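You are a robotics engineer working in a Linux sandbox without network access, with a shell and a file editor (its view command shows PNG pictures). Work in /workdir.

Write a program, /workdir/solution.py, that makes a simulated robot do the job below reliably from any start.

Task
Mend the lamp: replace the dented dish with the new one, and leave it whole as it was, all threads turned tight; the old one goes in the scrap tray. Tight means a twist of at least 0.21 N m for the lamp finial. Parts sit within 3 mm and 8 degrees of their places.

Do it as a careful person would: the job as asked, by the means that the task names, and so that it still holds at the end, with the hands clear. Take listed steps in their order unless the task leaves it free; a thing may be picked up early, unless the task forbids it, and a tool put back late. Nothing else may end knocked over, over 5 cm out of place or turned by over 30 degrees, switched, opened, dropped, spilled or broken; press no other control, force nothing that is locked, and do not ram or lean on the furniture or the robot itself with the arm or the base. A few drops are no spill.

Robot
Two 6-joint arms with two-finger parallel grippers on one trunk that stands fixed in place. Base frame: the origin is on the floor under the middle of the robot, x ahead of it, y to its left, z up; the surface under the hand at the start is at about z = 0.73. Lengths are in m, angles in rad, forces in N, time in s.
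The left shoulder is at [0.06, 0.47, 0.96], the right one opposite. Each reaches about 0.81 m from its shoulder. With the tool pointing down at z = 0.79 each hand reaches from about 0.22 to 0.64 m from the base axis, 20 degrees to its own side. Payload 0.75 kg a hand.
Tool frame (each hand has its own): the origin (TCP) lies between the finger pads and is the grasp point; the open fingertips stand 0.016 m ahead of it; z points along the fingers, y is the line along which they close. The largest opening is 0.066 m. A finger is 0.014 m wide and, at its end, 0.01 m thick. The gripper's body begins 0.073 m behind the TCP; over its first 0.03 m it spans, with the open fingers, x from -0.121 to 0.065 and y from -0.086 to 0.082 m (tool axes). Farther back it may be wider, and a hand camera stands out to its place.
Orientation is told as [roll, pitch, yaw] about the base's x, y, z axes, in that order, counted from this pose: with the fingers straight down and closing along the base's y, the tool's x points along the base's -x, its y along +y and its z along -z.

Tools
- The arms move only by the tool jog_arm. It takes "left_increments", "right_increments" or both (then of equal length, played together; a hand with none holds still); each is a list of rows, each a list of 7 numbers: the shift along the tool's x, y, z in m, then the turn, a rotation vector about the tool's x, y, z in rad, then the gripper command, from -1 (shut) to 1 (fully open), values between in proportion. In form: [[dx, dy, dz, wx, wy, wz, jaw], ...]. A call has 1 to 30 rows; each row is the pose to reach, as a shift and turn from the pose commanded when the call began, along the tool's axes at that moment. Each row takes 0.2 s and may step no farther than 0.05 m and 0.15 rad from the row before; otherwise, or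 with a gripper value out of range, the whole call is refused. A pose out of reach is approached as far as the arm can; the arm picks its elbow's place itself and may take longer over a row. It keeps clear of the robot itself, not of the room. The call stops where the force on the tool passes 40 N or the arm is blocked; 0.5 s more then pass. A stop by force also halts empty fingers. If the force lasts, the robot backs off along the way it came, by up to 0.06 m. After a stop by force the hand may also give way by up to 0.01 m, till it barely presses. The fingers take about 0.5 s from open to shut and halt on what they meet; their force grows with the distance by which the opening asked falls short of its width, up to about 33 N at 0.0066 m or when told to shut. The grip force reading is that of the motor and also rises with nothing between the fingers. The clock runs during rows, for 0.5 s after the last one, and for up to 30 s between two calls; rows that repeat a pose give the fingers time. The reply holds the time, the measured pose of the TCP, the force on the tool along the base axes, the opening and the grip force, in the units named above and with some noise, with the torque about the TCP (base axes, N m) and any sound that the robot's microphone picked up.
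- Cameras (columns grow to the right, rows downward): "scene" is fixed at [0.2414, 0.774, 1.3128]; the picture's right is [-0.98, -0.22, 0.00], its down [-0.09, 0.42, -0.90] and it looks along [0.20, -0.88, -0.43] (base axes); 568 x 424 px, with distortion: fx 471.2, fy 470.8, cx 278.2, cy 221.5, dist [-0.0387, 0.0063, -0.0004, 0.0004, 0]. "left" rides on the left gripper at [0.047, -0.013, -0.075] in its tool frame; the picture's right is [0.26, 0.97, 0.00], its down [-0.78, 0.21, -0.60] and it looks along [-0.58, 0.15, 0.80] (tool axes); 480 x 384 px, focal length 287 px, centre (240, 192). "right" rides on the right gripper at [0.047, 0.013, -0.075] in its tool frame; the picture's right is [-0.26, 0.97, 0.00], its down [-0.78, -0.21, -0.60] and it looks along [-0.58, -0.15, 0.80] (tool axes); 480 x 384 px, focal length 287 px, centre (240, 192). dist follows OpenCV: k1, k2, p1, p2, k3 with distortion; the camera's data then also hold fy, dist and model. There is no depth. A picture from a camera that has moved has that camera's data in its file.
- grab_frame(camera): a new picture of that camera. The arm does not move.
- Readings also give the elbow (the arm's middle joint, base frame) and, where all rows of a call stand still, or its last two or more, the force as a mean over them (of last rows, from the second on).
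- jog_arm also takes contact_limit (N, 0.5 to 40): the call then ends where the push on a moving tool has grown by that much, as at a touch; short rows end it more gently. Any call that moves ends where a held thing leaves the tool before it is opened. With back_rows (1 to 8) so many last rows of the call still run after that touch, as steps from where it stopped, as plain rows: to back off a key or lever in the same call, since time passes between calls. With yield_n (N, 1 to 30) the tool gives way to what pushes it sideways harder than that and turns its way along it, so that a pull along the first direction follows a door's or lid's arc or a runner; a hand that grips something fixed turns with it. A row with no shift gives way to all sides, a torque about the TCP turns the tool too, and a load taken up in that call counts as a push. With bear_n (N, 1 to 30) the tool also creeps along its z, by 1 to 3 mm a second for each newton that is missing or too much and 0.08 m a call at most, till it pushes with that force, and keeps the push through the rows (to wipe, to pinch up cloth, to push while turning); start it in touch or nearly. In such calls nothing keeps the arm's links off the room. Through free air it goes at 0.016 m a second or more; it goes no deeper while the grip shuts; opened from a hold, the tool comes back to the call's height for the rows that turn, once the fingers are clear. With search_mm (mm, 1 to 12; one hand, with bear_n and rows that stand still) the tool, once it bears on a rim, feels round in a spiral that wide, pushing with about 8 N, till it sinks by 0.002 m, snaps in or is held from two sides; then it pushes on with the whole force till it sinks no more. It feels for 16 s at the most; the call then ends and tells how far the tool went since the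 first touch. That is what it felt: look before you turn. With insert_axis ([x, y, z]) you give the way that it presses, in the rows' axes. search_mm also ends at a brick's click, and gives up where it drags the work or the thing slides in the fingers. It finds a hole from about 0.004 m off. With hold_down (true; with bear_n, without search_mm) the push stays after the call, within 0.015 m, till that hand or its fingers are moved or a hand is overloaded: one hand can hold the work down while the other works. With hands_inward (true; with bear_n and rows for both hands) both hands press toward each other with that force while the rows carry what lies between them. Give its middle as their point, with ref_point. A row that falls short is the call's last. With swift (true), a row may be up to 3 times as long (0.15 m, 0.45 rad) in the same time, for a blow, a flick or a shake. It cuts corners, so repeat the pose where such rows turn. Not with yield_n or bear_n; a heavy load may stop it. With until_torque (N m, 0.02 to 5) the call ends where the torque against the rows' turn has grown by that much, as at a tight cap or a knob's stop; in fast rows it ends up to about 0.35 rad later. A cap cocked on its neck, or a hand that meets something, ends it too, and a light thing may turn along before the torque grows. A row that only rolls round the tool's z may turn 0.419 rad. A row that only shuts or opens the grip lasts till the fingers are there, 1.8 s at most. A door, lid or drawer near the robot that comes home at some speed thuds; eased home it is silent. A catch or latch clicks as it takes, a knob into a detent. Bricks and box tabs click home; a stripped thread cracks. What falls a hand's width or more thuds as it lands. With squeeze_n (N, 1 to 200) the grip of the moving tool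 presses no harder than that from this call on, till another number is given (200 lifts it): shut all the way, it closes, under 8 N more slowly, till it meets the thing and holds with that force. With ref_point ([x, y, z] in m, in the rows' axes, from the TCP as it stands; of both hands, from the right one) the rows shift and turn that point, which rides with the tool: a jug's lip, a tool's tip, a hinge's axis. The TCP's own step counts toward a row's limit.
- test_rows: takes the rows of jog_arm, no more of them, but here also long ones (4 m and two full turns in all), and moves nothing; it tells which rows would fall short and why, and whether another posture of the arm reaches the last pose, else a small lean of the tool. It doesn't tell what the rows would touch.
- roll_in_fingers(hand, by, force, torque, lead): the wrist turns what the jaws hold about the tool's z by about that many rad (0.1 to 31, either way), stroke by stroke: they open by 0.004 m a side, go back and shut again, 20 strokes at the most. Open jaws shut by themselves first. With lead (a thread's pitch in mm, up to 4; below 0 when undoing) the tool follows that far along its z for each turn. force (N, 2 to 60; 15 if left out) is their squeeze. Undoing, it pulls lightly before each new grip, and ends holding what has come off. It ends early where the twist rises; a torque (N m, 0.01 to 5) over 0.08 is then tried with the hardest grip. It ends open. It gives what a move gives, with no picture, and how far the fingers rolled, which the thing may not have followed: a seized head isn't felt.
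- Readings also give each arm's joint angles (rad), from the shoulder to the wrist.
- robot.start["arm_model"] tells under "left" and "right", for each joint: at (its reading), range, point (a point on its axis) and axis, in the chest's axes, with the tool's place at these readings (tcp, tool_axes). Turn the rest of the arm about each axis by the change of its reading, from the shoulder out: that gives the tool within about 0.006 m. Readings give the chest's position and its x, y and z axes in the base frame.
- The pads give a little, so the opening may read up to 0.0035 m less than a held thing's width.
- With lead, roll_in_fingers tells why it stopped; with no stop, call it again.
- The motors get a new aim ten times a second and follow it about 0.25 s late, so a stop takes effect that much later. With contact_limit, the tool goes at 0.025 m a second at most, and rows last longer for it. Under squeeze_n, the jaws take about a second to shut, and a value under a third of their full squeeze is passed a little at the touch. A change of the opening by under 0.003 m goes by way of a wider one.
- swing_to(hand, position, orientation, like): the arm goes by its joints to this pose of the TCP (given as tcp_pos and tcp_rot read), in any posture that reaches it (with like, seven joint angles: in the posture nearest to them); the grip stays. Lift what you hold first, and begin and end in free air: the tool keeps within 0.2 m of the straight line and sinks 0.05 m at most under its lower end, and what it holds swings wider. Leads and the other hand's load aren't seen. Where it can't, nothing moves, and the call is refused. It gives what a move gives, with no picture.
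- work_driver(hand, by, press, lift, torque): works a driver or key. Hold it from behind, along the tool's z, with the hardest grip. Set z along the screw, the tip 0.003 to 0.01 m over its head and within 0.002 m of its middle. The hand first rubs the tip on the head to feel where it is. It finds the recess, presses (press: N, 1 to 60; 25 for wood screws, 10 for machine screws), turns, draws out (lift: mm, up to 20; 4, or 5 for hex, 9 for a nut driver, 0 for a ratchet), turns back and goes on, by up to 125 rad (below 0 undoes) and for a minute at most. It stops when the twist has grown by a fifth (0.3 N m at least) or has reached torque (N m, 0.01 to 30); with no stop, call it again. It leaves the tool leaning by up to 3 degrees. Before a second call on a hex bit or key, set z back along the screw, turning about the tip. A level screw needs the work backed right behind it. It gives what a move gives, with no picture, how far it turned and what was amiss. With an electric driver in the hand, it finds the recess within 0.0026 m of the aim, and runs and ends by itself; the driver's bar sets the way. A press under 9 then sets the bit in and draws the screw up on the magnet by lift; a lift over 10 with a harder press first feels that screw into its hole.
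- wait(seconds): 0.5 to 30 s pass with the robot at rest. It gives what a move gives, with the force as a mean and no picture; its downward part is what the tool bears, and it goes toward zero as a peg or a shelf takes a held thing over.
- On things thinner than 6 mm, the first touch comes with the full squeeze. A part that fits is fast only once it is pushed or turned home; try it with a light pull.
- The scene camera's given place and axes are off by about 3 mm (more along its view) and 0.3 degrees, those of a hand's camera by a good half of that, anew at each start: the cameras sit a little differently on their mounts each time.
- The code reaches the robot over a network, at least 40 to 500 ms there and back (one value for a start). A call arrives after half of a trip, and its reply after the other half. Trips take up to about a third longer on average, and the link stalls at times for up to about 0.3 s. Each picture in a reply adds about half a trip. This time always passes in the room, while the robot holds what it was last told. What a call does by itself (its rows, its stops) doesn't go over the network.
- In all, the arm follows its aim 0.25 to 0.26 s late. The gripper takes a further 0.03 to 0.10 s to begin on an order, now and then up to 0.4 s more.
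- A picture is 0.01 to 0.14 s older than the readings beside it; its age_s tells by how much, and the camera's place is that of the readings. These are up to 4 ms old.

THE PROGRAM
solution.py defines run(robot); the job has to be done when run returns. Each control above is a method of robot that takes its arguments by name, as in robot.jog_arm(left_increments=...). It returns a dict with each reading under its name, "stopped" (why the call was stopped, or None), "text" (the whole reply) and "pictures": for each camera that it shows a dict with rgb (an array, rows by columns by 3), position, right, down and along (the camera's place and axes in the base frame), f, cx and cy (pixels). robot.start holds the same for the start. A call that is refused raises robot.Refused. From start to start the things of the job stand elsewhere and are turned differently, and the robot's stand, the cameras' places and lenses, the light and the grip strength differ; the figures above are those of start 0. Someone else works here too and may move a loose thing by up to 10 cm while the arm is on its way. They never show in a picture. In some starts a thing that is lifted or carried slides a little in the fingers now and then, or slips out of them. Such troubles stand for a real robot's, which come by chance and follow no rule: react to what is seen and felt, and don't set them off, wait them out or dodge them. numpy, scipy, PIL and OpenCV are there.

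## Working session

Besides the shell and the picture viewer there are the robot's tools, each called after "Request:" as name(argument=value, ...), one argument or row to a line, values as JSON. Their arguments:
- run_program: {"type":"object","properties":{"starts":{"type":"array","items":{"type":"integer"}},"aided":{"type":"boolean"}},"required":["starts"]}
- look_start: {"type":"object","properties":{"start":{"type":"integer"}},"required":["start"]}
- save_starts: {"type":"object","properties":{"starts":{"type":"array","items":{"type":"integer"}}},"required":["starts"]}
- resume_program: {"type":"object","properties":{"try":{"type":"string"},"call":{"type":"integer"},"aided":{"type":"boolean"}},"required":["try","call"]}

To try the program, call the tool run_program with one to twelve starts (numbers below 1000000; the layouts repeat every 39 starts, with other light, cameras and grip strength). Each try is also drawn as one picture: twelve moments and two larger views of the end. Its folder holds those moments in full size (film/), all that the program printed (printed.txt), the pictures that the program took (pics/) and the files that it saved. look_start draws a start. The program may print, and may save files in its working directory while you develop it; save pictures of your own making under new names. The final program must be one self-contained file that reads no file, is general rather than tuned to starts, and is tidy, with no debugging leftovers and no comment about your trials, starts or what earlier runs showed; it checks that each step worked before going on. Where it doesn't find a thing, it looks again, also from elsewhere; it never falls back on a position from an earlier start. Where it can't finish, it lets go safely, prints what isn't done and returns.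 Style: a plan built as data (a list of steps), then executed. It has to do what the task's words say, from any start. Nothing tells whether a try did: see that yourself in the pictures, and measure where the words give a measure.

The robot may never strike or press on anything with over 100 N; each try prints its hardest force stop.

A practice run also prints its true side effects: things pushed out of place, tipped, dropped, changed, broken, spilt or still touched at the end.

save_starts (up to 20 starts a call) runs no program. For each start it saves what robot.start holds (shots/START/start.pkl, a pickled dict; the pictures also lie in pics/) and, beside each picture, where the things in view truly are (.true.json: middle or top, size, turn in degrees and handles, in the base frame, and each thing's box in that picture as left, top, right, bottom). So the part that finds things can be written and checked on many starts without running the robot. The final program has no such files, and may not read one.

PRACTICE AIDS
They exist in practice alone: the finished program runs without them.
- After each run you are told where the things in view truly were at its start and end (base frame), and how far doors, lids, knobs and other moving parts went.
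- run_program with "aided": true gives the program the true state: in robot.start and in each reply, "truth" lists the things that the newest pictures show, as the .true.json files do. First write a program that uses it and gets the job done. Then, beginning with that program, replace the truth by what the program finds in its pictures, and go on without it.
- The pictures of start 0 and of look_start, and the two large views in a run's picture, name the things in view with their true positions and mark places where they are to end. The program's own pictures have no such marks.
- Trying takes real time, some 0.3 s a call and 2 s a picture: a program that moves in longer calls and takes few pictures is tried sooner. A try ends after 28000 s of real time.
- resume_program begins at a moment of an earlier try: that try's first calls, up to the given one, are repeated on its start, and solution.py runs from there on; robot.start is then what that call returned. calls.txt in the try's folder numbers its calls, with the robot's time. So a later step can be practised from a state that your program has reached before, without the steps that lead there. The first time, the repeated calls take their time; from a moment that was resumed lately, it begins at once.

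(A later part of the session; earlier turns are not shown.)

```bash
cd /workdir; wc -l dev/src/*.py; cat dev/src/e_job.py
```

```text
   94 dev/src/a_geom.py
  204 dev/src/b_shapes.py
  162 dev/src/c_vision.py
  297 dev/src/d_arm.py
  340 dev/src/e_job.py
  448 dev/src/f_handle.py
  345 dev/src/g_steps.py
 1890 total
# ---------------------------------------------------------------- what is where

CELL = 0.005
GRID = np.stack(np.meshgrid(np.arange(0.1, 0.85, CELL), np.arange(-0.7, 0.6, CELL), [0.0], indexing='ij'), -1)[:, :, 0]
# Hand poses for an overview (x, y to the arm's own side, z, outward lean), and for waiting.
OVERVIEWS = [(0.25, 0.17, 1.17, -0.12), (0.35, 0.17, 1.17, 0.12), (0.3, 0.34, 1.15, 0.0), (0.43, 0.14, 1.1, 0.2)]
REST = (0.27, 0.42, 1.12, 0.0)
# Radius and height of the patch that a standing thing makes on the red board.
PATCH = {'lamp': (0.057, 0.005), 'tray': (0.08, 0.02), 'new dish': (0.052, 0.022), 'dented dish': (0.052, 0.022),
         'short stem': (0.018, 0.02), 'collar': (0.021, 0.015), 'finial': (0.017, 0.02)}
# What a fit needs in a search of the whole board: score, on_red, all_round and merit.
CONVINCING = {'lamp': (0.45, 0.0, 0.0, 30), 'tray': (0.62, 0.45, 0.0, 25), 'new dish': (0.45, 0.2, 0.0, 25),
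              'dented dish': (0.4, 0.0, 0.0, 25),
              **dict.fromkeys(['short stem', 'collar', 'finial'], (0.5, -1, 0.42, 22))}
SURE, FAIR = 0.45, 0.36     # the score of a fit near a known place that ends the search, and the least that will do
# Scopes of such a fit: how far the thing may have shifted, how far the hand's aim may be off,
# and whether the thing may have turned.
SAME, NEAR, WIDE = (0.003, 0.012, False), (0.012, 0.035, False), (0.02, 0.035, True)
HEADINGS = np.arange(30) * TURN / 30
THREAD = 6 * TURN     # of the finial, from tight to free
SLOPE = 0.4           # the tilt of a part that stands in a dish


def hand_pose(p, heading, lean):
    """Fingers down, leaning toward the heading, and closing across it."""
    return Pose(p, euler('ZY', [heading, np.pi - lean]))


def cheapest(choices, costs, what, limit=LAST_RESORT):
    if np.min(costs, initial=np.inf) >= limit:
        raise Trouble(f'there is no way to {what}')
    return choices[int(np.argmin(costs))]


def disc(radius):
    size = 2 * round(radius / CELL) + 1
    return cv2.getStructuringElement(cv2.MORPH_ELLIPSE, (size, size)).astype(np.float32)


def ring_sum(image, inner, outer):
    return cv2.filter2D(image, -1, disc(outer)) - (inner > 0) * cv2.filter2D(image, -1, disc(inner))


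class Bench:
    """The two arms, and what their cameras have shown."""

    def __init__(self, robot):
        self.left, self.right = self.arms = Arm(robot, 'left'), Arm(robot, 'right')
        self.stack = ['foot', 'long stem', 'dented dish', 'short stem', 'collar', 'finial']
        self.at = {}                                  # the lamp, the tray and the loose parts
        self.board = np.zeros(GRID.shape[:2], np.uint8)
        self.taken = np.zeros_like(self.board)        # where something unknown lies on the board
        self.astray = set()                           # parts that have had a fall, and may lie any way
        self.yaws = {}                                # how each part was turned on the lamp
        self.undone = 0.0                             # how far the finial is unscrewed

    def other(self, arm):
        return self.right if arm is self.left else self.left

    def model(self, name):
        if name != 'lamp':
            return model_of(name)
        return tuple((shape, self.level(part)) for part in self.stack for shape in SHAPES[part])

    def built_up_to(self, part):
        """What is known, but with just those parts on the lamp that go under this one."""
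        supposed = copy(self)
        supposed.stack = [name for name in PARTS if PARTS[name].seat < PARTS[part].seat and name != 'dented dish']
        return supposed

    def level(self, part):
        return PARTS[part].seat + (part == 'finial') * np.clip(self.undone, 0, THREAD) / TURN * PITCH

    def seat(self, part):
        return self.at['lamp'] + self.level(part) * UP

    def home(self, part):
        """The thing that a part belongs to just now, and the part's own pose."""
        return ('lamp', self.seat(part)) if part in self.stack else (part, self.at[part])

    def solids(self, ignore=None):
        """Rows of point and radius on all that stands on the board, the card behind it and the robot's deck."""
        across = np.arange(-0.6, 0.6, 0.04)
        clouds = [[[0.165, y, z] for y in across for z in (0.77, 0.82)]]
        clouds += [pose(cloud_of(self.model(name))) for name, pose in self.at.items() if name != ignore]
        if self.board.any():
            far_edge = GRID[self.board > 0][:, 0].max()
            clouds.append([[far_edge + 0.01 + 0.5 * z, y, BOARD + z] for y in across for z in np.arange(0, 0.3, 0.04)])
        return np.pad(np.vstack(clouds), ((0, 0), (0, 1)))

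    def travel(self, arm, goal):
        other = np.pad(self.other(arm).body(), ((0, 0), (0, 1)), constant_values=0.045)
        arm.travel(goal, np.r_[self.solids(), other])

    def fit(self, picture, name, guess, shift, aim, any_way=False):
        """Fits a thing near the guess; with any_way, however it may be turned."""
        if any_way and name in self.astray:
            rough = self.fit_astray(picture, name, guess, lowest(name, guess), shift, aim)
            return best_of([rough, self.fit_astray(picture, name, rough.pose, lowest(name, guess), 0.003, 0.012)])
        if fallen(guess):
            return self.fit_fallen(picture, name, [guess], shift, aim)
        return self.fit_standing(picture, name, guess, shift, aim, any_way)

    def fit_astray(self, picture, part, guess, ground, shift, aim):
        place = np.r_[middle(part, guess)[:2], ground]
        stands = self.fit_standing(picture, part, upright(place), shift, aim, True)
        tilts = PARTS[part].tilts + [SLOPE] * bool(ground > BOARD + 0.05)
        lies = best_of(self.fit_fallen(picture, part, fallen_poses(part, place, tilt), shift, aim) for tilt in tilts)
        return lies if fallen(lies.pose) and lies.merit > 1.05 * stands.merit else stands

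    def fit_fallen(self, picture, part, guesses, shift, aim):
        half = Pose(PARTS[part].height / 2 * UP)
        priors = [guess @ half for guess in guesses]
        spread = uncertainty(priors[0], picture.tool.p, shift, 0.12, 0.15, aim)
        fit = picture.search([(shape, -half.p[2]) for shape in SHAPES[part]], priors, spread, keep=8)
        return fit._replace(pose=fit.pose @ half.inv)

    def fit_standing(self, picture, name, guess, shift, aim, any_yaw):
        model = self.model(name)
        kinds = [type(shape) for shape, _ in model]
        period = SPOUTS if Bowl in kinds else TURN / 4 if Tray in kinds else 0.0
        yaws = np.arange(6) * period / 6 if any_yaw and period else [0.0]
        spread = uncertainty(guess, picture.tool.p, shift, spin=0.08 if period else 0.002, aim=aim)
        priors = [upright(guess.p, guess.yaw + yaw) for yaw in yaws]
        fits = [picture.search(model, priors, spread, 4000 if len(priors) == 1 else 1500)]
        if fits[0].score > 0.3 and any(shape in SHAPES['dented dish'][1:] for shape, _ in model):
            for k in range(1, 5):
                pose = fits[0].pose @ upright([0, 0, 0], k * SPOUTS)
                fits.append(picture.refine(model, pose, upright(guess.p, pose.yaw), spread, ((4, 3, 2), (2, 2))))
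        return best_of(fits)

    def level_hand(self, arm, picture, fit):
        """A thing stands level, so what lean it seems to have is the hand's. Returns its true pose."""
        level = turn_onto(fit.pose.z, UP * np.sign(fit.pose.z[2]))
        arm.true_turn = level @ arm.true_turn
        picture.tool, picture.camera = (pose.turned(level, picture.tool.p) for pose in (picture.tool, picture.camera))
        return fit.pose.turned(level, picture.tool.p)

    def accept(self, arm, picture, name, fit):
        level = on_end(fit.pose) if name == 'collar' else not fallen(fit.pose)
        self.at[name] = self.level_hand(arm, picture, fit) if level else fit.pose
        arm.turns[name] = arm.true_turn

    def look(self, arm, name, picture=None, scopes=(NEAR, WIDE), all_round=0.0):
        """Looks for a thing at its known place, in ever wider scopes, and notes exactly where it is."""
        picture, fits = picture or arm.picture(), []
        for shift, aim, any_way in scopes:
            fits.append(self.fit(picture, name, self.at[name], [shift, shift, min(shift, 0.006)], aim, any_way))
            if fits[-1].score > SURE and fits[-1].count >= 40:
                break
        else:
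            fits = [fit for fit in fits if fit.score > FAIR and fit.merit > 40]
        fits = [fit for fit in fits if fit.all_round >= all_round]
        if fits:
            self.accept(arm, picture, name, best_of(fits))
        return bool(fits)

    def look_again(self, arm, name, picture=None):
        return self.look(arm, name, picture, (SAME, NEAR, WIDE))

    def top_view(self, picture, height):
        """The picture laid on a level plane: where it shows red, and where it shows anything."""
        uv = picture.project(GRID + height * UP)
        return sample(picture.red, uv), picture.shows(uv).astype(np.float32)

    def board_view(self, picture):
        """Where the picture shows the bare board, and where it shows something that is not a known thing."""
        for name, pose in self.at.items():
            picture.cover_thing(self.model(name), pose)
        red, seen = self.top_view(picture, BOARD)
        return [cv2.morphologyEx(np.uint8(kind * seen), cv2.MORPH_OPEN, np.uint8(disc(size)))
                for kind, size in ((red > 0.6, 0.01), (red < 0.25, 0.005))]

    def patches(self, picture, name):
        """How much each cell looks like the place of a large thing: not red, but with red all round."""
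        radius, height = PATCH[name]
        red, seen = self.top_view(picture, BOARD + height)

        def share(image, inner, outer):
            return ring_sum(image * seen, inner, outer) / (ring_sum(seen, inner, outer) + 0.1 * disc(outer).sum())

        likely = share(1 - red, 0, 0.85 * radius) * share(red, 1.15 * radius, 1.15 * radius + 0.02)
        for other, pose in self.at.items():
            if other not in (name, 'tray') and name != 'tray':
                likely[norm((GRID - pose.p)[..., :2]) < PATCH[other][0]] = 0
        return likely

    def specks(self, picture, part):
        """How much each cell looks like the place of a small part: unlike all round it, and no darker.
        Other things are left out, unless the part would show in them."""
        for name, pose in self.at.items():
            if name not in (part, 'tray') and not (part == 'collar' and 'dish' in name):
                picture.cover_thing(self.model(name), pose)
        uv = picture.project(GRID + (BOARD + PATCH[part][1]) * UP)
        colour, seen = sample(picture.colour, uv), picture.shows(uv).astype(np.float32)

        def mean(image, inner, outer):
            return ring_sum(image * seen[..., None], inner, outer) / (ring_sum(seen, inner, outer) + 0.001)[..., None]

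        inside, around = mean(colour, 0, 0.01), mean(colour, 0.025, 0.04)
        mottle = np.sqrt(np.maximum(mean(colour ** 2, 0.025, 0.04) - around ** 2, 0).sum(2))
        likely = 0.2 * norm(inside - around) / (mottle + 0.4) * (inside[..., 1] > around[..., 1] - 0.2)
        likely *= ring_sum(seen, 0, 0.01) / disc(0.01).sum() * (ring_sum(seen, 0.025, 0.04) > 0.2 * disc(0.04).sum())
        return likely * cv2.dilate(self.board, np.uint8(disc(0.06)))

    def spot(self, picture, name):
        """Searches a whole picture for a thing on the board. Returns its fit, or None."""
        radius = PATCH[name][0]
        likely = self.patches(picture, name) if radius > 0.03 else self.specks(picture, name)
        fits = []
        for _ in range(3):
            place = GRID.reshape(-1, 3)[likely.argmax()]
            if likely.max() < 0.2:
                break
            likely[norm(GRID - place) < max(radius, 0.035)] = 0
            fit = self.fit(picture, name, upright(place + BOARD * UP), [0.008, 0.008, 0.006], 0.035, any_way=True)
            if all(np.greater((fit.score, fit.on_red, fit.all_round, fit.merit), CONVINCING[name])):
                fits.append(fit)
        return best_of(fits) if fits else None

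    def view_onto(self, arm, place, radius, name):
        """A pose from which the hand's camera sees this far round a place, to look for a thing there."""
        aim = arm.mount((0.18 + 0.9 * radius) * unit(np.array([0, -0.28, 1])))
        hands = [hand_pose([0, 0, 0], heading, lean) for lean in (0.0, 0.2, 0.4, 0.7) for heading in HEADINGS]
        poses = [hand + (place - hand(aim)) for hand in hands]
        costs = arm.strain(poses, self.solids()) + 3 * (1 + np.array([hand.z[2] for hand in hands]))
        others = self.solids(name)[:, :3]
        for k in np.flatnonzero(np.isfinite(costs)):
            sight_line = np.linspace(place, poses[k](arm.mount.p), 10)[2:]
            costs[k] += 100 * max(0.04 - norm(sight_line[:, None] - others).min(), 0)
        return cheapest(poses, costs, f'look at the {name}')

    def overlook(self, arm, name):
        """A pose from which the hand's camera has the whole of a thing in view."""
        cloud = self.at[name](cloud_of(self.model(name)))
        place = (cloud.min(0) + cloud.max(0)) / 2
        return self.view_onto(arm, place, norm(cloud - place).max(), name)

    def go_to(self, arm, view):
        x, y, z, lean = view
        goal = arm.within_reach(hand_pose([x, np.sign(arm.shoulder[1]) * y, z], 0.0, lean))
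        if norm(goal.p - arm.tool.p) > 0.02:
            self.travel(arm, goal)

    def call(self, arm):
        """Makes room for this arm."""
        self.go_to(self.other(arm), REST)
        return arm

    def nearest(self, place):
        """The arm nearer to a place; the right one in doubt, as it has more room for parts."""
        left, right = (norm(place - arm.shoulder) for arm in self.arms)
        return self.left if left < right - 0.025 else self.right

    def sight(self, arm, name):
        """Searches a new picture for a thing, and notes where it is."""
        picture = arm.picture()
        fit = self.spot(picture, name)
        if fit:
            self.accept(arm, picture, name, fit)
        return bool(fit)

    def inspect(self, arm, part):
        """Takes a close look at a part that may lie any way. If it is not there, its place is unknown."""
        try:
            self.travel(self.call(arm), self.overlook(arm, part))
            if self.look(arm, part, scopes=[WIDE], all_round=CONVINCING[part][2]):
                return True
        except Trouble as trouble:
            print(f'Could not inspect the {part}: {trouble}')
        del self.at[part]
        return False

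    def lookouts(self, arm, name):
        """Yields a hand at one viewpoint after another: where it is, high up, and close over each piece of
        the board, from the thing's last place outward."""
        last, cells = self.at.get(name, self.at['lamp']).p, GRID[self.board > 0] + BOARD * UP
        yield arm
        for seeker, view in product((arm, self.other(arm)), OVERVIEWS):
            self.go_to(self.call(seeker), view)
            yield seeker
        shares = product([0.08, 0.42, 0.76], np.linspace(0.08, 0.92, 6), [0])
        for place in sorted(cells.min(0) + list(shares) * np.ptp(cells, axis=0), key=lambda p: norm(p - last)):
            seeker = self.call(self.nearest(place))
            try:
                self.travel(seeker, self.view_onto(seeker, place, 0.09, name))
            except Trouble:
                continue
            yield seeker

    def find(self, arm, name):
        """Searches for a thing that is not where it was."""
        for seeker in self.lookouts(arm, name):
            if self.sight(seeker, name):
                if name not in self.astray or self.inspect(self.nearest(self.at[name].p), name):
                    self.call(arm)
                    return
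        if name in PARTS:
            self.at.pop(name, None)
        raise Trouble(f'the {name} is nowhere to be seen')

    def calibrate(self, arm, picture):
        """Finds the camera's true place on the hand from the fingers in its picture."""
        fit = picture.search([(Fingers(), 0.0)], [picture.tool], np.eye(6) * 0.002 ** 2)
        if fit.score > SURE:
            arm.mount = fit.pose.inv @ picture.camera
            picture.camera = picture.tool @ arm.mount

    def survey(self):
        """Finds the lamp, the new dish, the tray and the free parts of the board."""
        merits = {'lamp': 0, 'tray': 0, 'new dish': 0}
        for arm in self.arms:
            arm.move(arm.tool + max(1.1 - arm.tool.p[2], 0.005) * UP)
        for arm in sorted(self.arms, key=lambda arm: abs(arm.tool.p[1])):
            if abs(arm.tool.p[1]) < 0.17:
                self.go_to(arm, OVERVIEWS[0])
        pictures = []
        for view in OVERVIEWS:
            if len(pictures) >= 4 and all(merits.values()):
                break
            for arm in self.arms:
                self.go_to(arm, view)
                picture = arm.picture(covered=False)
                pictures.append(picture)
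                self.calibrate(arm, picture)
                picture.cover_fingers(OPEN)
                for name in merits:
                    fit = self.spot(picture, name)
                    if fit and fit.merit > merits[name]:
                        merits[name] = fit.merit
                        self.accept(arm, picture, name, fit)
                    elif fit:
                        self.level_hand(arm, picture, fit)
        if not all(merits.values()):
            raise Trouble('not found: ' + ', '.join(name for name in merits if not merits[name]))
        bare, other = np.max([self.board_view(picture) for picture in pictures], axis=0)
        _, patches, sizes, _ = cv2.connectedComponentsWithStats(bare)
        bare *= sizes[patches, cv2.CC_STAT_AREA] * CELL ** 2 > 0.01
        cv2.fillConvexPoly(self.board, cv2.convexHull(cv2.findNonZero(bare)), 1)
        self.taken = other * (1 - bare)
```

```bash
cd /workdir; cat dev/src/g_steps.py
```

```text
# ---------------------------------------------------------------- the steps of the job

# Twist as read, N m: where the finial meets its seat, and where it is nearly as tight as asked.
SNUG, STIFF = 0.12, 0.19
NUDGE = 0.08          # a step in tightening


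class Job(Handler):
    def __init__(self, robot):
        super().__init__(robot)
        self.spouts = 0.0       # which way the dented dish pointed
        self.lean = 0.0         # of the hand that turns the finial
        self.stand = None       # where the lamp stood when that hand came to it

    def turner(self):
        return self.call(self.nearest(self.at['lamp'].p))

    @property
    def sweep(self):
        """Half of a stroke. An upright hand rolls; a leaning one has to swing round the lamp."""
        return 0.8 if self.lean else 2.75

    def outward(self, arm):
        return arm.heading_to(self.at['lamp'].p)

    def swung(self, arm):
        """How far the hand is turned from the middle of a stroke."""
        return wrap(bearing(arm.tool.R[:, 1]) - TURN / 4 - self.outward(arm))

    def choose_lean(self, arm, least=0.0, spare=0.022):
        """The hand leans no more than it takes to have some stretch to spare all through a stroke."""
        base = self.at['lamp'] + (ROD_TIP + 0.006) * UP
        for self.lean in [lean for lean in (0.0, *np.arange(0.12, 0.8, 0.04)) if lean >= least]:
            headings = self.outward(arm) + self.sweep * np.array([-1, 0, 1])
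            if all(arm.reaches(grip_pose('finial', base, heading, self.lean), spare) for heading in headings):
                return self.lean
        raise Trouble('the finial is out of reach')

    def swing(self, arm, by, **options):
        """Turns the hand about the lamp's axis, anticlockwise from above. Returns why it stopped."""
        if not self.lean:
            return arm.roll(-by, **options)
        start, axis = arm.tool, self.at['lamp'].p
        angles = np.linspace(0, by, int(abs(by) / 0.08) + 2)[1:]
        return arm.follow([arm.solve(start.turned(rot(angle * UP), axis))[0] for angle in angles], **options)

    def stroke(self, arm, by, **options):
        """Swings with the finial in the fingers, and counts how far it went. Returns why it stopped.
        Strokes tend to walk the lamp aside, so the hand holds against that."""
        walked, before = (self.at['lamp'].p - self.stand) * [1, 1, 0], self.swung(arm)
        if norm(walked) > 0.003:
            arm.tug(-unit(walked) * min(0.5 * norm(walked), 0.004))
        stopped = self.swing(arm, by, **options)
        self.undone = min(self.undone + self.swung(arm) - before, THREAD)
        return stopped

    def round_finial(self, arm):
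        self.reach_for(arm, 'finial', lambda: (self.outward(arm), self.choose_lean(arm)))
        self.stand = self.at['lamp'].p

    def regrip(self, arm, start, squeeze):
        """Swings the open fingers toward this start of a stroke and grips the finial there.
        Returns how far the foot has turned since the last look."""
        self.choose_lean(arm, self.lean, 0.012)
        yaw, start = self.at['lamp'].yaw, np.clip(start, -self.sweep, self.sweep)
        self.swing(arm, start - self.swung(arm))
        for _ in range(3):
            self.centre(arm, 'finial', self.outward(arm) + start, self.lean)
            if self.grasp(arm, 'finial', squeeze):
                spun = wrap(self.at['lamp'].yaw - yaw, SPOUTS)
                self.undone -= spun * bool(self.undone)
                return spun
            arm.open()
        raise Trouble('the fingers get no hold on the finial')

    def loosen(self, arm):
        """Breaks the finial loose, pressing so that the foot stays."""
        for press in (8, 12, 16):
            self.regrip(arm, -np.pi, FIRM)
            arm.press_down(press, 0.01)
            self.swing(arm, 1.2, **arm.pressing(press))
            self.undone = 1.2 * (arm.twist() > -STIFF)
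            arm.open()
            if self.undone:
                return
        raise Trouble('the finial does not come loose')

    def unscrew(self, arm):
        """Unscrews the finial, stroke by stroke, and lifts it off. The last stroke goes past the thread's end.
        It pulls a little, so that the thread does not bind, with a grip too light to lift the lamp."""
        self.round_finial(arm)
        if not self.undone:
            self.loosen(arm)
        while self.undone < THREAD - 0.4:
            self.regrip(arm, -np.pi, CARRY)
            self.stroke(arm, min(2 * self.sweep, THREAD - 0.2 - self.undone), **arm.pressing(3))
            arm.open()
        self.regrip(arm, -0.8, LIGHT)
        arm.tug(0.004 * UP)
        self.stroke(arm, 1.6)
        self.lift(arm, 'finial')
        if not arm.holds(PARTS['finial'].grip):
            arm.load = None
            raise Trouble('the finial is still on its thread')
        arm.shut(CARRY)

    def set_aside(self, part):
        """Takes the top part off the lamp and stands it on the board."""
        if part in self.stack:
            arm = self.turner()
            self.unscrew(arm) if part == 'finial' else self.take(arm, part)
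            self.park(arm)

    def scrap(self, part):
        """Takes the top part off the lamp and lays it in the tray."""
        if part in self.stack:
            self.spouts = self.at['lamp'].yaw
        elif self.in_tray(part):
            return
        arm = self.carrier(part, ('tray', self.at['tray']), self.arms, LEANS)
        self.visit(arm, 'tray', lambda: self.overlook(arm, 'tray'))
        self.take(arm, part, [('tray', self.at['tray'])])
        arm.recall('tray')
        bases = self.bases_at(arm, self.at['tray'].p + 0.004 * UP)
        base = cheapest(bases, self.put_costs(arm, bases, 'tray'), 'reach the tray')
        self.travel(arm, self.holding(arm, base + 0.08 * UP))
        self.check_hold(arm)
        self.set_down(arm, base)
        self.visit(arm, 'tray', lambda: self.overlook(arm, 'tray'))
        if not self.look(arm, part) or not self.in_tray(part):
            raise Trouble(f'the {part} does not lie in the tray')

    def fetch_dish(self, arm, part):
        """Takes the dish so that its spouts can point as the old ones did. The dish will hide the lamp,
        so the hand first looks at the rod from where it will hold the dish."""
        way = []

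        def viewpoint():
            costs = [2 * lean + self.grip_costs(arm, part, ('lamp', self.seat(part)), lean, self.spouts + HEADINGS)
                     + np.tile(self.grip_costs(arm, part, self.home(part), lean, self.at[part].yaw + HEADINGS)
                               .reshape(5, -1).min(0), 5) for lean in LEANS]
            way[:] = cheapest([(self.spouts + turn, lean) for lean in LEANS for turn in HEADINGS], np.ravel(costs),
                              f'bring the {part} to the lamp')
            return self.rod_view(arm, grip_pose(part, self.at['lamp'] + (ROD_TIP + 0.04) * UP, *way))

        self.visit(arm, 'lamp', viewpoint)
        arm.move(self.rod_view(arm, grip_pose(part, self.at['lamp'] + (ROD_TIP + 0.004) * UP, *way)))
        self.look_again(arm, 'lamp')
        self.take(arm, part, leans=way[1:], turn=way[0] - self.spouts)

    def points_right(self):
        return abs(wrap(self.at['lamp'].yaw - self.spouts, SPOUTS)) < 0.12

    def fit_on(self, part):
        """Takes a part from the board and slides it down the rod."""
        dish = 'dish' in part
        if part in self.stack[:-1] or part in self.stack and (not dish or self.points_right()):
            return
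        self.set_aside(part)
        end = 'lamp', self.seat(part)
        arm = self.carrier(part, end, self.arms, LEANS[:6])
        self.fetch_dish(arm, part) if dish else self.take(arm, part, [end])
        turns = np.array(sorted(wrap(HEADINGS), key=abs))
        yaws = self.spouts + turns[np.abs(wrap(turns, SPOUTS)) < 0.01] if dish else self.yaws.get(part, 0.0) + turns
        yaw = self.onto_rod(arm, yaws)
        arm.move(arm.tool + min(0.006 - self.height_over(arm, self.seat(part)), 0) * UP, pace=0.3)
        self.lower(arm, self.seat(part))
        if dish:
            self.at['lamp'] = upright(self.at['lamp'].p, yaw)
        self.let_go(arm, 'lamp')
        self.check_top(arm, part)
        if part not in self.stack or dish and not self.points_right():
            raise Trouble(f'the {part} does not sit in its place')

    def turn_down(self, arm):
        """One stroke of screwing the finial on. Tells whether it came to its seat."""
        stopped = self.stroke(arm, -self.sweep - self.swung(arm), until_torque=SNUG, **arm.pressing(3))
        return self.undone < TURN and (stopped or arm.twist() > 1.3 * SNUG)

    def start_thread(self, arm):
        """Takes the finial from the board, and gives it its first stroke on the rod before letting go."""
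        arm.recall('lamp')
        leans = [self.choose_lean(arm)]
        self.take(self.carrier('finial', ('lamp', self.seat('finial')), [arm], leans), 'finial', leans=leans)
        self.onto_thread(arm, (arm.tool @ arm.load_pose).yaw - self.swung(arm) + self.sweep)
        if abs(arm.lean - self.lean) > 0.07:
            raise Trouble('the finial has slid in the fingers')
        self.undone, self.stand = THREAD, self.at['lamp'].p
        self.turn_down(arm)
        self.sight_rod(arm)
        if norm(self.off_tip(arm)[:2]) > 0.002:
            raise Trouble('the finial has left its thread')
        self.stack.append('finial')
        arm.load = None
        arm.open()

    def screw_on(self):
        """Sets the finial on the rod and turns it down until it is snug."""
        arm = self.turner()
        self.round_finial(arm) if 'finial' in self.stack else self.start_thread(arm)
        while self.undone > -2 * TURN:
            self.regrip(arm, np.pi, CARRY)
            snug = self.turn_down(arm)
            arm.open()
            if snug:
                self.undone = 0.0
                arm.move(self.stand_off(arm, 'finial', 'lamp', arm.tool))
                return
        raise Trouble('the finial turns without coming to its seat')

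    def tighten(self):
        """Turns the finial on in small steps, pressing so that the foot stays, until it has gone so far
        against a stiff twist that the pads slip, which they do at well over the twist asked."""
        arm = self.turner()
        self.round_finial(arm)
        self.regrip(arm, 4 * NUDGE, FIRM)
        gone, press = 0.0, 8
        for _ in range(16):
            axis, stiff = arm.tool.inv @ self.at['lamp'], []
            arm.press_down(press, 0.01)
            while len(stiff) < 9 and sum(stiff) < 6:
                arm.nudge(-NUDGE, axis, **arm.pressing(press))
                stiff.append(arm.twist() > STIFF)
            arm.open()
            spun = abs(self.regrip(arm, 4 * NUDGE, FIRM))
            gone = gone * any(stiff) + NUDGE * sum(stiff) - spun
            press = min(press + 4 * (spun > 0.15), 16)
            if gone > 0.7:
                arm.open()
                arm.move(self.stand_off(arm, 'finial', 'lamp', arm.tool))
                return
        raise Trouble('the finial does not get tight')

    def stand_back(self):
        """Takes the hands away, one of them to where it sees the whole lamp."""
        arm = self.turner()
        self.visit(arm, 'lamp', lambda: self.overlook(arm, 'lamp'))

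    def strip(self, height=BOARD):
        """Takes off the lamp what can overhang a part that lies at this height."""
        while PARTS[self.stack[-1]].grip and self.seat(self.stack[-1]).p[2] > height:
            top = self.stack[-1]
            self.scrap(top) if top == 'dented dish' else self.set_aside(top)

    def track_down(self, part):
        """Finds a part that has fallen: on the open board, in the lamp's dish, or hidden under that."""
        self.astray.add(part)
        arm = self.nearest(self.at['lamp'].p)
        try:
            self.find(arm, part)
        except Trouble:
            self.strip(self.seat('new dish').p[2])
            if not self.find_in_dish(part):
                self.strip()
                self.find(arm, part)

    def apart(self, one, other):
        return norm((self.at[one].p - self.at[other].p)[:2])

    def make_room(self, part):
        """Moves the things round a part, the nearest first, until a hand can get at it."""
        for name in sorted(set(self.at) - {part, 'tray'}, key=partial(self.apart, part)):
            if self.apart(part, name) > 0.25 or min(self.shift_costs(part)) < LAST_RESORT:
                break
            if name == 'lamp':
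                self.strip(self.at[part].p[2])
            elif not self.in_tray(name) and min(self.shift_costs(name)) < LAST_RESORT:
                self.shift(name)

    def retrieve(self, part):
        """Leaves a loose part where and how it can be taken for its next step."""
        overhung = part in self.astray and (min(self.built_up_to(part).shift_costs(part))
                                            > min(self.built_up_to('new dish').shift_costs(part)) + 3)
        if overhung:
            self.strip(self.at[part].p[2])
        cramped = overhung or self.retake_cost(part, self.at[part]) >= LAST_RESORT
        for _ in range(6):
            flipped = 'dish' in part and self.at[part].z[2] < 0
            if not (cramped or fallen(self.at[part])) or part == 'dented dish' and (flipped or self.in_tray(part)):
                return
            if flipped:
                break
            self.make_room(part)
            self.shift(part)
            cramped = False
        raise Trouble(f'the {part} cannot be stood up')

    def recover(self):
        """After a failed step: leaves the hands empty and clear, and every part at a known place. A part that
        went astray may have slid back onto the lamp, and its top one may have fallen off."""
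        self.empty_hands()
        if not self.board.any():
            return
        top = PARTS[self.stack[-1]]
        nexts = [part for part in self.missing() if abs(PARTS[part].seat - top.seat - top.height) < MM]
        if nexts or top.grip:
            self.review_top((nexts or self.stack)[-1])
        for part in self.missing():
            self.track_down(part)
        for part in sorted(set(PARTS) & set(self.at), key=lambda part: (part not in self.astray, part)):
            self.retrieve(part)
        self.astray &= {'dented dish'}

    def withdraw(self):
        self.empty_hands()
        for arm in self.arms:
            self.go_to(arm, REST)


PLAN = [
    ('find the lamp, the new dish and the tray', Job.survey),
    ('unscrew the finial', Job.set_aside, 'finial'),
    ('take off the collar', Job.set_aside, 'collar'),
    ('take off the short stem', Job.set_aside, 'short stem'),
    ('lay the dented dish in the tray', Job.scrap, 'dented dish'),
    ('put on the new dish', Job.fit_on, 'new dish'),
    ('put on the short stem', Job.fit_on, 'short stem'),
    ('put on the collar', Job.fit_on, 'collar'),
    ('screw on the finial', Job.screw_on),
    ('tighten the finial', Job.tighten),
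    ('take the hands away and look the lamp over', Job.stand_back),
]
TRIES = 7             # of any one step


def run(robot):
    job, done, failures = Job(robot), [], Counter()
    while failures[len(done)] < TRIES:
        try:
            if failures:
                job.recover()
            for name, step, *arguments in PLAN:
                if name not in done or step is Job.fit_on:      # a recovery may have taken parts off again
                    step(job, *arguments)
                    done += [name] * (name not in done)
            print('The lamp is mended.')
            return
        except (Trouble, robot.Refused) as trouble:
            print(f'Could not {PLAN[len(done)][0]}: {trouble}')
            failures[len(done)] += 1
    try:
        job.withdraw()
    except (Trouble, robot.Refused) as trouble:
        print(f'Could not withdraw: {trouble}')
    print('Not done: ' + '; '.join(name for name, *_ in PLAN[len(done):]))
```

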